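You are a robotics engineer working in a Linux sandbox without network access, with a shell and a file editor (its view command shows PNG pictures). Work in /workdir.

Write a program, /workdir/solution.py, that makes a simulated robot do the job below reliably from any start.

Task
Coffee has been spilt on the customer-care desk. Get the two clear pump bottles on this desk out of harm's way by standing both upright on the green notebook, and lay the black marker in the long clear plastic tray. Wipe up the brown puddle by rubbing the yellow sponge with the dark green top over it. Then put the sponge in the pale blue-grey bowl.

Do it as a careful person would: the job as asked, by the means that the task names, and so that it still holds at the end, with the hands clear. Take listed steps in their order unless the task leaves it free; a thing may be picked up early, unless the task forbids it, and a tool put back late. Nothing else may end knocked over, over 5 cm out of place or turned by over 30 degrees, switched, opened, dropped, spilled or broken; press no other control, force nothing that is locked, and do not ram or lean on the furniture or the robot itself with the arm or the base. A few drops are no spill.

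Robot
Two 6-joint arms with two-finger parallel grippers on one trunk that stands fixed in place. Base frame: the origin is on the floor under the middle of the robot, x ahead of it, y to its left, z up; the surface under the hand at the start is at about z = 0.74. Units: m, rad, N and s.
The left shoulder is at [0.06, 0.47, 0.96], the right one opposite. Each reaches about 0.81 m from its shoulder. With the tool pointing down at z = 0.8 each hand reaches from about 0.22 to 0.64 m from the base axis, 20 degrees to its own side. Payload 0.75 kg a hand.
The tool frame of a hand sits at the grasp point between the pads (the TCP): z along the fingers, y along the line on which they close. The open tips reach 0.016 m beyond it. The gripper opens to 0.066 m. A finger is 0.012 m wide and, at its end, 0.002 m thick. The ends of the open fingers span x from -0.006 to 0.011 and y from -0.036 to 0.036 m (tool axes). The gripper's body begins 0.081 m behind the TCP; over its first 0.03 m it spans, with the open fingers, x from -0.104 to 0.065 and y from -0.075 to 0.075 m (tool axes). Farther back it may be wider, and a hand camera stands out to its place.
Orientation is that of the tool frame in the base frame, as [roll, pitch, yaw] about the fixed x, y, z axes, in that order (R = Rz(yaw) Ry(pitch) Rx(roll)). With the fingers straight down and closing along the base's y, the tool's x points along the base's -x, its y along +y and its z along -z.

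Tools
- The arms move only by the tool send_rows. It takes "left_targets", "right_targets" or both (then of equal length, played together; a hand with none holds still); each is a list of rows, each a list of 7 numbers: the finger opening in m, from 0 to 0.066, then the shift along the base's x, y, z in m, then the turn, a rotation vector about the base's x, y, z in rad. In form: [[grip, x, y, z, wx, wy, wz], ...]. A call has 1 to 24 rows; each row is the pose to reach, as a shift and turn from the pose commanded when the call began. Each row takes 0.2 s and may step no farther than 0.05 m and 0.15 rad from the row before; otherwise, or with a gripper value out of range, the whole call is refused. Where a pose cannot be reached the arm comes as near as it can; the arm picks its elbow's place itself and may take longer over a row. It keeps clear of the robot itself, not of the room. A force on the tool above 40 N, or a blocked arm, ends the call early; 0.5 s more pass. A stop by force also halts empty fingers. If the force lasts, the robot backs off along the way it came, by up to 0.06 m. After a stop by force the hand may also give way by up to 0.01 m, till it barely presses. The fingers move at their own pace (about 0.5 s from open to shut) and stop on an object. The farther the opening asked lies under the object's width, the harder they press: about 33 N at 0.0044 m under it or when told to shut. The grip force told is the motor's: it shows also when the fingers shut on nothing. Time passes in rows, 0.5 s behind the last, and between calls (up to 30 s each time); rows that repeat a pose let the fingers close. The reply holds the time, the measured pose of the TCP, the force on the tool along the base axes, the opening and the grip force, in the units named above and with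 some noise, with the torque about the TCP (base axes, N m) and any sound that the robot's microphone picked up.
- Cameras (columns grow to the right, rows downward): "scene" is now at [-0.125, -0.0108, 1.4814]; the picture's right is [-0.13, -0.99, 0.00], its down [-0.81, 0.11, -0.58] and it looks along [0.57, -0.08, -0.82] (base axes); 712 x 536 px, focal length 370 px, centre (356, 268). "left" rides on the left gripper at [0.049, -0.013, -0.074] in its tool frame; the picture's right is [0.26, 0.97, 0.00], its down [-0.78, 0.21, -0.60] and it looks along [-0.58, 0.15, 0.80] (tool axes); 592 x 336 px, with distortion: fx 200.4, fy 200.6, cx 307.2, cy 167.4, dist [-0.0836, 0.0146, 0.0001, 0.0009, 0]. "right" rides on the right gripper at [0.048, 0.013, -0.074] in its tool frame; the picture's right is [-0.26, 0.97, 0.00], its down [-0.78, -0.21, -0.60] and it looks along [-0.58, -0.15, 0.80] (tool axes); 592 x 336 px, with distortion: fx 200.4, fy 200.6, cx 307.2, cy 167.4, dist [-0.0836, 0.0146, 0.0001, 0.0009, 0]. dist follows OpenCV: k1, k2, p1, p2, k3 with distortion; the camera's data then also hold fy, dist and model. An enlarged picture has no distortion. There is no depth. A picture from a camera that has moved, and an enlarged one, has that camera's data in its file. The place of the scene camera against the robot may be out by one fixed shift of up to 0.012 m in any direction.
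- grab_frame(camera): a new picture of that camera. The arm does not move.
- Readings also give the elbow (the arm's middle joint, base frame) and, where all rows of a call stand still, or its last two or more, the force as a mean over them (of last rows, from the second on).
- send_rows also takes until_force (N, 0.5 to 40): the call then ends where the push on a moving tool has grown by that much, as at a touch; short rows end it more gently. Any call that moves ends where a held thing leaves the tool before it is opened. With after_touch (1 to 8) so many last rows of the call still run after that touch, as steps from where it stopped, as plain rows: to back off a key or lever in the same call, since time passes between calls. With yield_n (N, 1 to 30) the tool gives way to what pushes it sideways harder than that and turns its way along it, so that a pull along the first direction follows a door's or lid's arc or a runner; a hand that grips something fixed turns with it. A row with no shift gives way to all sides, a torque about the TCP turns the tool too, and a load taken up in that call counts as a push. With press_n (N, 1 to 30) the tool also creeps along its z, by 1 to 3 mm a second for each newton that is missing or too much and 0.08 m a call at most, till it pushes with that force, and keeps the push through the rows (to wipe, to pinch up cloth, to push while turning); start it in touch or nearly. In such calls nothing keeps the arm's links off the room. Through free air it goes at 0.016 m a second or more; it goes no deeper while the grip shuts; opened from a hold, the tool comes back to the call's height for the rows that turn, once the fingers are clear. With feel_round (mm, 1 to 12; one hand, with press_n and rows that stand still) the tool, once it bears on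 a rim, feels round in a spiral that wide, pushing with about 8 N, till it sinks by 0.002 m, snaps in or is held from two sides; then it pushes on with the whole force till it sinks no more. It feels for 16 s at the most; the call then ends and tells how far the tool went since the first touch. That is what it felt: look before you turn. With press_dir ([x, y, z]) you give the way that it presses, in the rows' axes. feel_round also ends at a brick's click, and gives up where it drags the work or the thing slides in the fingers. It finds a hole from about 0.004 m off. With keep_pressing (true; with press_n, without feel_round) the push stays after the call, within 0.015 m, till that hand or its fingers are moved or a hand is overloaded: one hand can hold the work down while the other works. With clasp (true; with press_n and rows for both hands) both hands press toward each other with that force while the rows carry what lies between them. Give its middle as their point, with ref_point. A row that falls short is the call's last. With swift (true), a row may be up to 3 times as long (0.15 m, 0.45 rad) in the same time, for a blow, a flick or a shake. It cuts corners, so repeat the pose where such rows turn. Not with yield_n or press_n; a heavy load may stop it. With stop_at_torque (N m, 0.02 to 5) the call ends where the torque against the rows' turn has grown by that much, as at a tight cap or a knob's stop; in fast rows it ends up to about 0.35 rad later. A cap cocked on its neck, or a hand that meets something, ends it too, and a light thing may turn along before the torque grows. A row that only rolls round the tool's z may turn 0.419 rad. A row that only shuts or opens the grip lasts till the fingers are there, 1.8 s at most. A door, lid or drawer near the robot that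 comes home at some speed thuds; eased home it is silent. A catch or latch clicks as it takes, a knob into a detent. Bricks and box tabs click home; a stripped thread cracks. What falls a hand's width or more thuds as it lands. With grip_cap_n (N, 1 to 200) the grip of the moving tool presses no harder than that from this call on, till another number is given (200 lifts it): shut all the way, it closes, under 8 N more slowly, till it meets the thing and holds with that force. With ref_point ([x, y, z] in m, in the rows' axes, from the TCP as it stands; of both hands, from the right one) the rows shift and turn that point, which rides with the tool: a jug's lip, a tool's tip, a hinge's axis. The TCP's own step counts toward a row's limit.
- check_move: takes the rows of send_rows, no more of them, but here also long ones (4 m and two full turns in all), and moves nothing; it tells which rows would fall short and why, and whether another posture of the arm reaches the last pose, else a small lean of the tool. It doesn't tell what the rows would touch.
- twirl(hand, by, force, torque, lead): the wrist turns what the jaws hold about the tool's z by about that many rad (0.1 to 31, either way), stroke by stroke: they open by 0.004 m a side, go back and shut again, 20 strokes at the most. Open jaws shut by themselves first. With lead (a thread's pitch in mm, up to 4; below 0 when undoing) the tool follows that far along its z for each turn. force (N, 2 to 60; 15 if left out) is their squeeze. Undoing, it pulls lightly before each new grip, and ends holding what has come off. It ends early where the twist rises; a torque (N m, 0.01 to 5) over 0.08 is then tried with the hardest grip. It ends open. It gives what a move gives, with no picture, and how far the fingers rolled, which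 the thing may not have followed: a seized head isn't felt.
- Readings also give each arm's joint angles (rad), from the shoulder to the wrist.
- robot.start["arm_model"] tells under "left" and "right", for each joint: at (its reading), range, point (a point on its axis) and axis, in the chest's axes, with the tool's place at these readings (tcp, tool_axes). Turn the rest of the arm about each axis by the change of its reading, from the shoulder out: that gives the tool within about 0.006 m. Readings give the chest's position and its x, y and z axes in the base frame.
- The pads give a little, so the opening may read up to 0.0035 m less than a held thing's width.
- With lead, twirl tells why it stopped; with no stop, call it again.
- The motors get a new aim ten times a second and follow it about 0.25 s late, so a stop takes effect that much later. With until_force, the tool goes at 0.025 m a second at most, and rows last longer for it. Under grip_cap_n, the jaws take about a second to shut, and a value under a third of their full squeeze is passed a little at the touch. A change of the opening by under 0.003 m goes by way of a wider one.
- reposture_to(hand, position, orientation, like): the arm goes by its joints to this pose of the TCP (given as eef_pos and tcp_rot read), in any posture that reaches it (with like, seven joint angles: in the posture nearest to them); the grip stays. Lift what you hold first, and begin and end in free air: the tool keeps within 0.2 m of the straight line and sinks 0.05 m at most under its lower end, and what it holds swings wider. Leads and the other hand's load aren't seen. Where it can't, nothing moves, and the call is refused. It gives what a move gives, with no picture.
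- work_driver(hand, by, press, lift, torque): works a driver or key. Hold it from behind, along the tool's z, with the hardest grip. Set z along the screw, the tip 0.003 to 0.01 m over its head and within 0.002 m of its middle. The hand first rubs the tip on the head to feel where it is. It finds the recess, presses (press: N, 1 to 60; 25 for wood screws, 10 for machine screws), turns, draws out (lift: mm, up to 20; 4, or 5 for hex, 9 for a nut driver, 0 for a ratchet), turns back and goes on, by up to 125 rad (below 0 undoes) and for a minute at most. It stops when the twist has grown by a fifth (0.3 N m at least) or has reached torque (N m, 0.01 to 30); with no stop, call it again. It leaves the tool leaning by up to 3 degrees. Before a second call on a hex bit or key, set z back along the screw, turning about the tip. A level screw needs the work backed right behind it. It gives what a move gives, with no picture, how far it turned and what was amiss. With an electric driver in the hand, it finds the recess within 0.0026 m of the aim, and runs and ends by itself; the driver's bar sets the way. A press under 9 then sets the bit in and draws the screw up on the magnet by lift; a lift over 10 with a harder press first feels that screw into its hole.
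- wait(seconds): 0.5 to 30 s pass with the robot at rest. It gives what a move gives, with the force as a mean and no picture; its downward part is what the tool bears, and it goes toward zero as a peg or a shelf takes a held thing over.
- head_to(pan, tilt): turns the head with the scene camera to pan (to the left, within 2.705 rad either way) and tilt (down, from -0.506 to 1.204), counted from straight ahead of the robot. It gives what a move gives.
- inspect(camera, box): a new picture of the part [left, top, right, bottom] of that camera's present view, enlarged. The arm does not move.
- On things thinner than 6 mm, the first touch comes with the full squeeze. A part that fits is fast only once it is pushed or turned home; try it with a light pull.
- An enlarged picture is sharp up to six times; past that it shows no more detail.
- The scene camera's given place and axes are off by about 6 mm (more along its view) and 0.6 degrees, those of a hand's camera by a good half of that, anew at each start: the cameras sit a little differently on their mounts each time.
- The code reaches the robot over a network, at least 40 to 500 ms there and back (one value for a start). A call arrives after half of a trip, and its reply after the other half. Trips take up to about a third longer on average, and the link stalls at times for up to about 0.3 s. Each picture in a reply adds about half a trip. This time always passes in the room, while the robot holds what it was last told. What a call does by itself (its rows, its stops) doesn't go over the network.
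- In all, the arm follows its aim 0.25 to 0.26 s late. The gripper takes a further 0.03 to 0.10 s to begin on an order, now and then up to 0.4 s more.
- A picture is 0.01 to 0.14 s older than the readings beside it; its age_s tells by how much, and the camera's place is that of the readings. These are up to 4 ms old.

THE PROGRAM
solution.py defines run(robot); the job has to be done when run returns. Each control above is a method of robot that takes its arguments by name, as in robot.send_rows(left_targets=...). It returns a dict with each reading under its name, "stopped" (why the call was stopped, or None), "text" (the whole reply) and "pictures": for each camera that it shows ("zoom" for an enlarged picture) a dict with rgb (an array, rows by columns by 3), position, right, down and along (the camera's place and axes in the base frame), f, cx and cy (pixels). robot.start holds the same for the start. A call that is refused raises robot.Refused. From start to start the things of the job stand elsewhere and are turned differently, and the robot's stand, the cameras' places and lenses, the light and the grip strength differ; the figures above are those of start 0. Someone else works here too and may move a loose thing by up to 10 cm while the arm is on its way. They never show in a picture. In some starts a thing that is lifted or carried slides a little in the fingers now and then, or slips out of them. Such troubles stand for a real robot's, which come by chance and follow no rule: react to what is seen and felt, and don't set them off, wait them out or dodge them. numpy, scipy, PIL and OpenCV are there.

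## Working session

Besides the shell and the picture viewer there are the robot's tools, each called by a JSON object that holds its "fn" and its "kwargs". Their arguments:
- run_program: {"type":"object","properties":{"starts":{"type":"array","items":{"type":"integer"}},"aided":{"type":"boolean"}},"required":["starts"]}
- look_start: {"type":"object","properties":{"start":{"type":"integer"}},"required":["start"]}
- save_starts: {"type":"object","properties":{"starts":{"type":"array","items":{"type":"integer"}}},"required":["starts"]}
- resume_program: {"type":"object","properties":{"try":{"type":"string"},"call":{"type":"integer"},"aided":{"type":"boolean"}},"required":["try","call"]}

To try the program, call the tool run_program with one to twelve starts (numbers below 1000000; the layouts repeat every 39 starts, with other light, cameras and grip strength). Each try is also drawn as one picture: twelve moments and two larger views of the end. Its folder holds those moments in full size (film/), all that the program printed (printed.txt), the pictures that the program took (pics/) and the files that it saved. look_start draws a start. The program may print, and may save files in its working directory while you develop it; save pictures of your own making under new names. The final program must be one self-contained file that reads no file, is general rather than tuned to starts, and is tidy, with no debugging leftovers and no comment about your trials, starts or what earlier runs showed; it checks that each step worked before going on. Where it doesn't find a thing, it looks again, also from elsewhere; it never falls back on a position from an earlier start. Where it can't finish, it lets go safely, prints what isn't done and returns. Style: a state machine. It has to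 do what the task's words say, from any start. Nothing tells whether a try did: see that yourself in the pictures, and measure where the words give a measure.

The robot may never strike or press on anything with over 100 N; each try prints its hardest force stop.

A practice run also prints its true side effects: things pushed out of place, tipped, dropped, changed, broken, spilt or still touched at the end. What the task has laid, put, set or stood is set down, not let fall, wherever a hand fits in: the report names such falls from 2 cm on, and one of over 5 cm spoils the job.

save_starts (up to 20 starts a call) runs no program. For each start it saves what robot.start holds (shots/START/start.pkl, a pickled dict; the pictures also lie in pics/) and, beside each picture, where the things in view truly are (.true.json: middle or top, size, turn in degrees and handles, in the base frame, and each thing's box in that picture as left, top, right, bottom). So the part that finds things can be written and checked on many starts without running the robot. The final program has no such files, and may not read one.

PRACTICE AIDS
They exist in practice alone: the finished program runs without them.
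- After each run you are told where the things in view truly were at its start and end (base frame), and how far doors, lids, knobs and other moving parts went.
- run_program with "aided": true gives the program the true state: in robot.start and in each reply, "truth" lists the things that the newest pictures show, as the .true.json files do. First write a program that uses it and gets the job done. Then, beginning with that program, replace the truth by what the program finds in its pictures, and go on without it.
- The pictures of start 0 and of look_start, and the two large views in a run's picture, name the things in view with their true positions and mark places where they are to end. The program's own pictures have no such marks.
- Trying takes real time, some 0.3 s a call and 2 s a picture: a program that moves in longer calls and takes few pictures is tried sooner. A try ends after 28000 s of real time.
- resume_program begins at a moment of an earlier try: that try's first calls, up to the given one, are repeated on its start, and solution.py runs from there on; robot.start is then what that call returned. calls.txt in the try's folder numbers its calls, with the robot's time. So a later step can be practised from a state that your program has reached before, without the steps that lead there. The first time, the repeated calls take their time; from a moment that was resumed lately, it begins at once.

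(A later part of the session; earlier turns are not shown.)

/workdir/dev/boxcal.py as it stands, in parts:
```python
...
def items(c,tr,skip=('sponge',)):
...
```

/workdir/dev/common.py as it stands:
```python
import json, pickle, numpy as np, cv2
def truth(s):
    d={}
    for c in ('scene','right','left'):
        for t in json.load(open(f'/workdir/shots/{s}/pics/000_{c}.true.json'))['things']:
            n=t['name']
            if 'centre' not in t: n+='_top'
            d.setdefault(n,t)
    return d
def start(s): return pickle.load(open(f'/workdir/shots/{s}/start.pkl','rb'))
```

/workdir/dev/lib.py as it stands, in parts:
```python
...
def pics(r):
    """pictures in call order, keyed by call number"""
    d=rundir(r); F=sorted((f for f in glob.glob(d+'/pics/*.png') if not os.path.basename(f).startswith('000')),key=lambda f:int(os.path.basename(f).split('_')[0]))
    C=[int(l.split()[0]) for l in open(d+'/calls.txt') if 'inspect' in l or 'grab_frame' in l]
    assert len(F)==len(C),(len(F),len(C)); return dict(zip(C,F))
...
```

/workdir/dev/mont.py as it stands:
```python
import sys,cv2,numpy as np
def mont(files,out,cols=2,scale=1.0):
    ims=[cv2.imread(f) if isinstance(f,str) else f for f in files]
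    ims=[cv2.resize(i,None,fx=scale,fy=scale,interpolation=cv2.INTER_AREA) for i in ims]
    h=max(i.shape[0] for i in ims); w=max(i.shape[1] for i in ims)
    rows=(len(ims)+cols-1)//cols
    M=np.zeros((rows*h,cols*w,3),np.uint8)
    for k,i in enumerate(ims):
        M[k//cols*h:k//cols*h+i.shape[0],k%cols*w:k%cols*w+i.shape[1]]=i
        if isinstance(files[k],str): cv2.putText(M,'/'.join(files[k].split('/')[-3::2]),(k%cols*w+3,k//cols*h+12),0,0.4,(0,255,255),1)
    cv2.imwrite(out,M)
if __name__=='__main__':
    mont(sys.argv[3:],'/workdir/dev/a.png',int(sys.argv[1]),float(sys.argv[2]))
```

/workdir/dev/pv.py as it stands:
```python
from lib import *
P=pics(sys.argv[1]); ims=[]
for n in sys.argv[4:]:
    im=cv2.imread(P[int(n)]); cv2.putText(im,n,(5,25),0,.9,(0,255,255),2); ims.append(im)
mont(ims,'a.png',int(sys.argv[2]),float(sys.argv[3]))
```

View /workdir/dev/b.png

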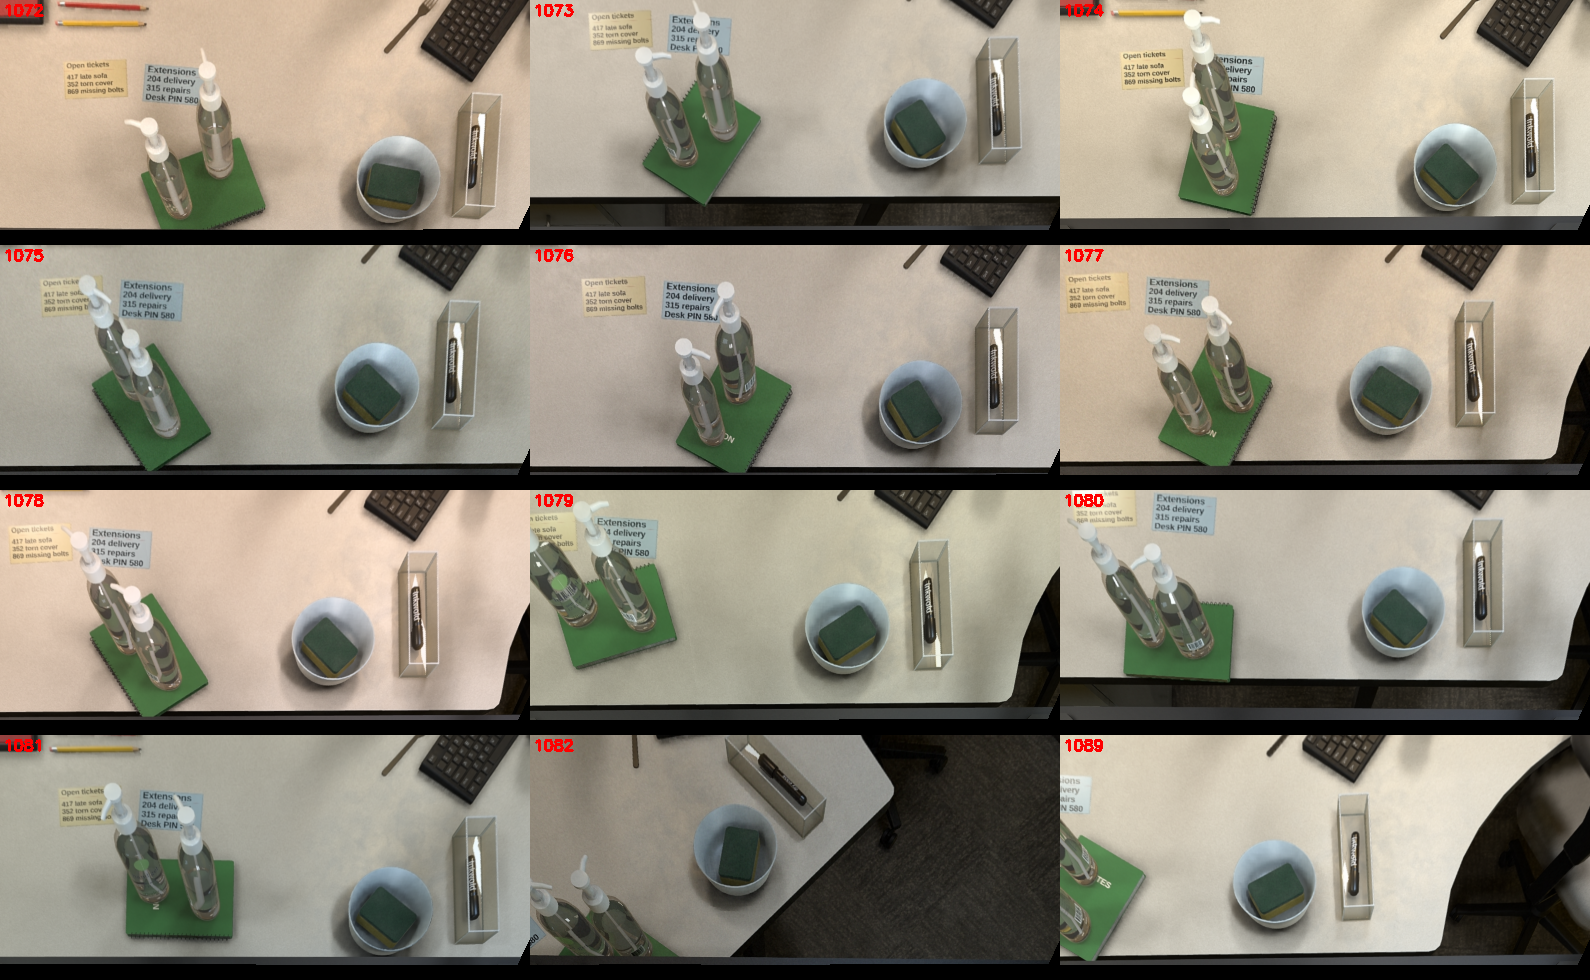

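View /workdir/dev/a.png

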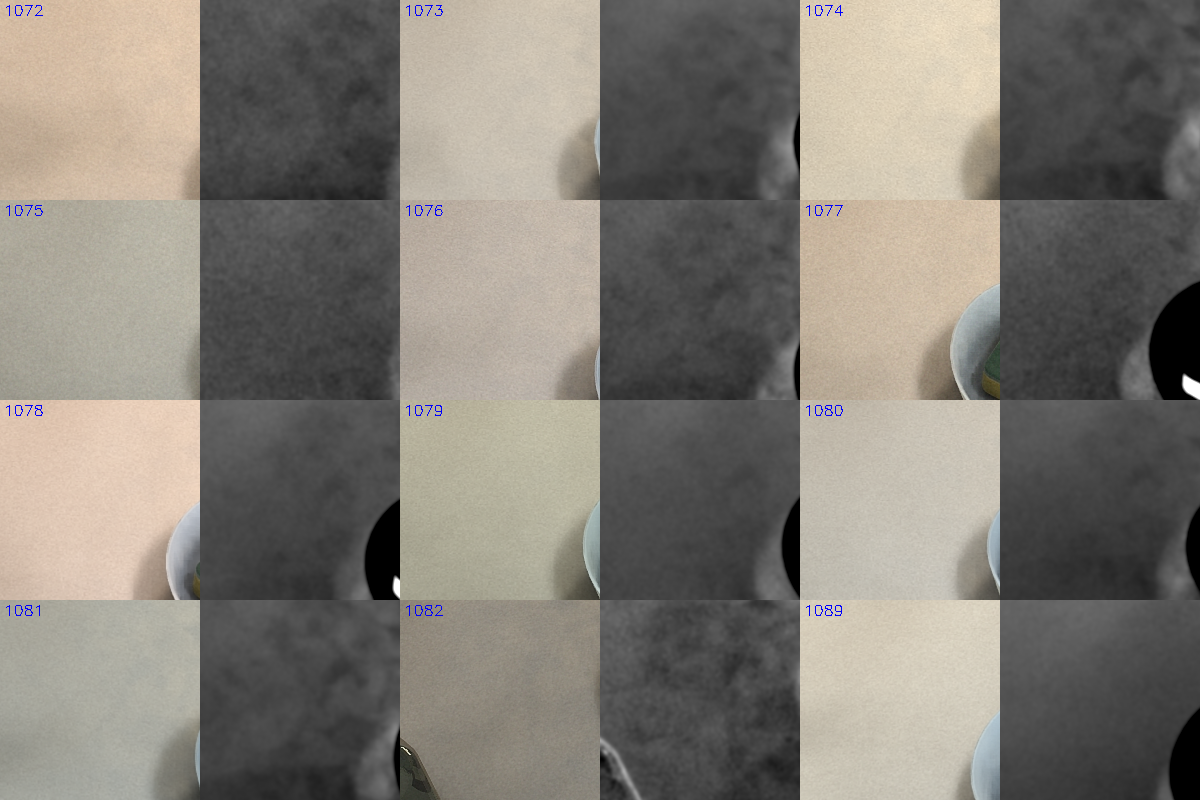

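```bash
cd /workdir/dev; python - <<'EOF'
from lib import *
for r in ('073_start1072','073_start1089'):
    P=pics(r); print(r,[(n,os.path.basename(f).split('_')[1][0]) for n,f in P.items() if n>88])
EOF
```

```text
073_start1072 [(89, 'r'), (90, 'z'), (101, 'z'), (102, 'z'), (104, 'z'), (105, 'z'), (106, 'r'), (108, 'r'), (110, 'r'), (111, 'z'), (118, 'z'), (121, 'z'), (134, 'z'), (135, 'z'), (137, 'z'), (138, 'r'), (140, 'r'), (142, 'r'), (145, 'r'), (165, 'r'), (168, 'z'), (169, 'z'), (172, 'z'), (173, 'r'), (175, 'r'), (177, 'r'), (193, 'z'), (194, 'z'), (197, 'z'), (198, 'r'), (200, 'r'), (202, 'r'), (216, 'z'), (217, 'z'), (220, 'z'), (221, 'r'), (223, 'r'), (225, 'r'), (228, 'r'), (245, 'z'), (248, 'z'), (249, 'z'), (260, 'r'), (274, 'r'), (278, 'z'), (279, 'z'), (280, 'z')]
073_start1089 [(90, 'l'), (92, 'l'), (94, 'l'), (96, 'l'), (98, 'l'), (100, 'l'), (101, 'z'), (110, 'z'), (111, 'z'), (114, 'z'), (115, 'z'), (116, 'l'), (118, 'l'), (120, 'l'), (121, 'z'), (127, 'z'), (138, 'z'), (139, 'z'), (142, 'z'), (143, 'z'), (144, 'r'), (146, 'r'), (148, 'r'), (149, 'z'), (155, 'z'), (158, 'z'), (170, 'z'), (171, 'z'), (173, 'z'), (174, 'l'), (176, 'l'), (178, 'l'), (181, 'l'), (196, 'z'), (198, 'z'), (199, 'z'), (210, 'l'), (213, 'z'), (214, 'z'), (215, 'z')]
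```

```bash
cd /workdir/dev; python pv.py 073_start1089 4 0.66 110 116 118 120 121 127 138 148; cp a.png b.png; python pv.py 073_start1072 4 0.66 134 142 145 165 168 177 193 202 216 225 228 245; sed -n 120,138p ../runs/073_start1089/calls.txt | tr '\n' ';'
```

```text
120 233.7 s grab_frame;121 234.0 s inspect;122 237.5 s send_rows;123 239.6 s send_rows;124 241.2 s send_rows;125 242.5 s send_rows;126 244.5 s send_rows;127 244.6 s inspect;128 246.6 s send_rows;129 247.6 s send_rows;130 253.1 s send_rows;131 254.5 s send_rows;132 255.3 s reposture_to;133 256.2 s reposture_to;134 257.8 s send_rows;135 259.1 s send_rows;136 261.7 s send_rows;137 267.2 s send_rows;138 267.4 s inspect;
```

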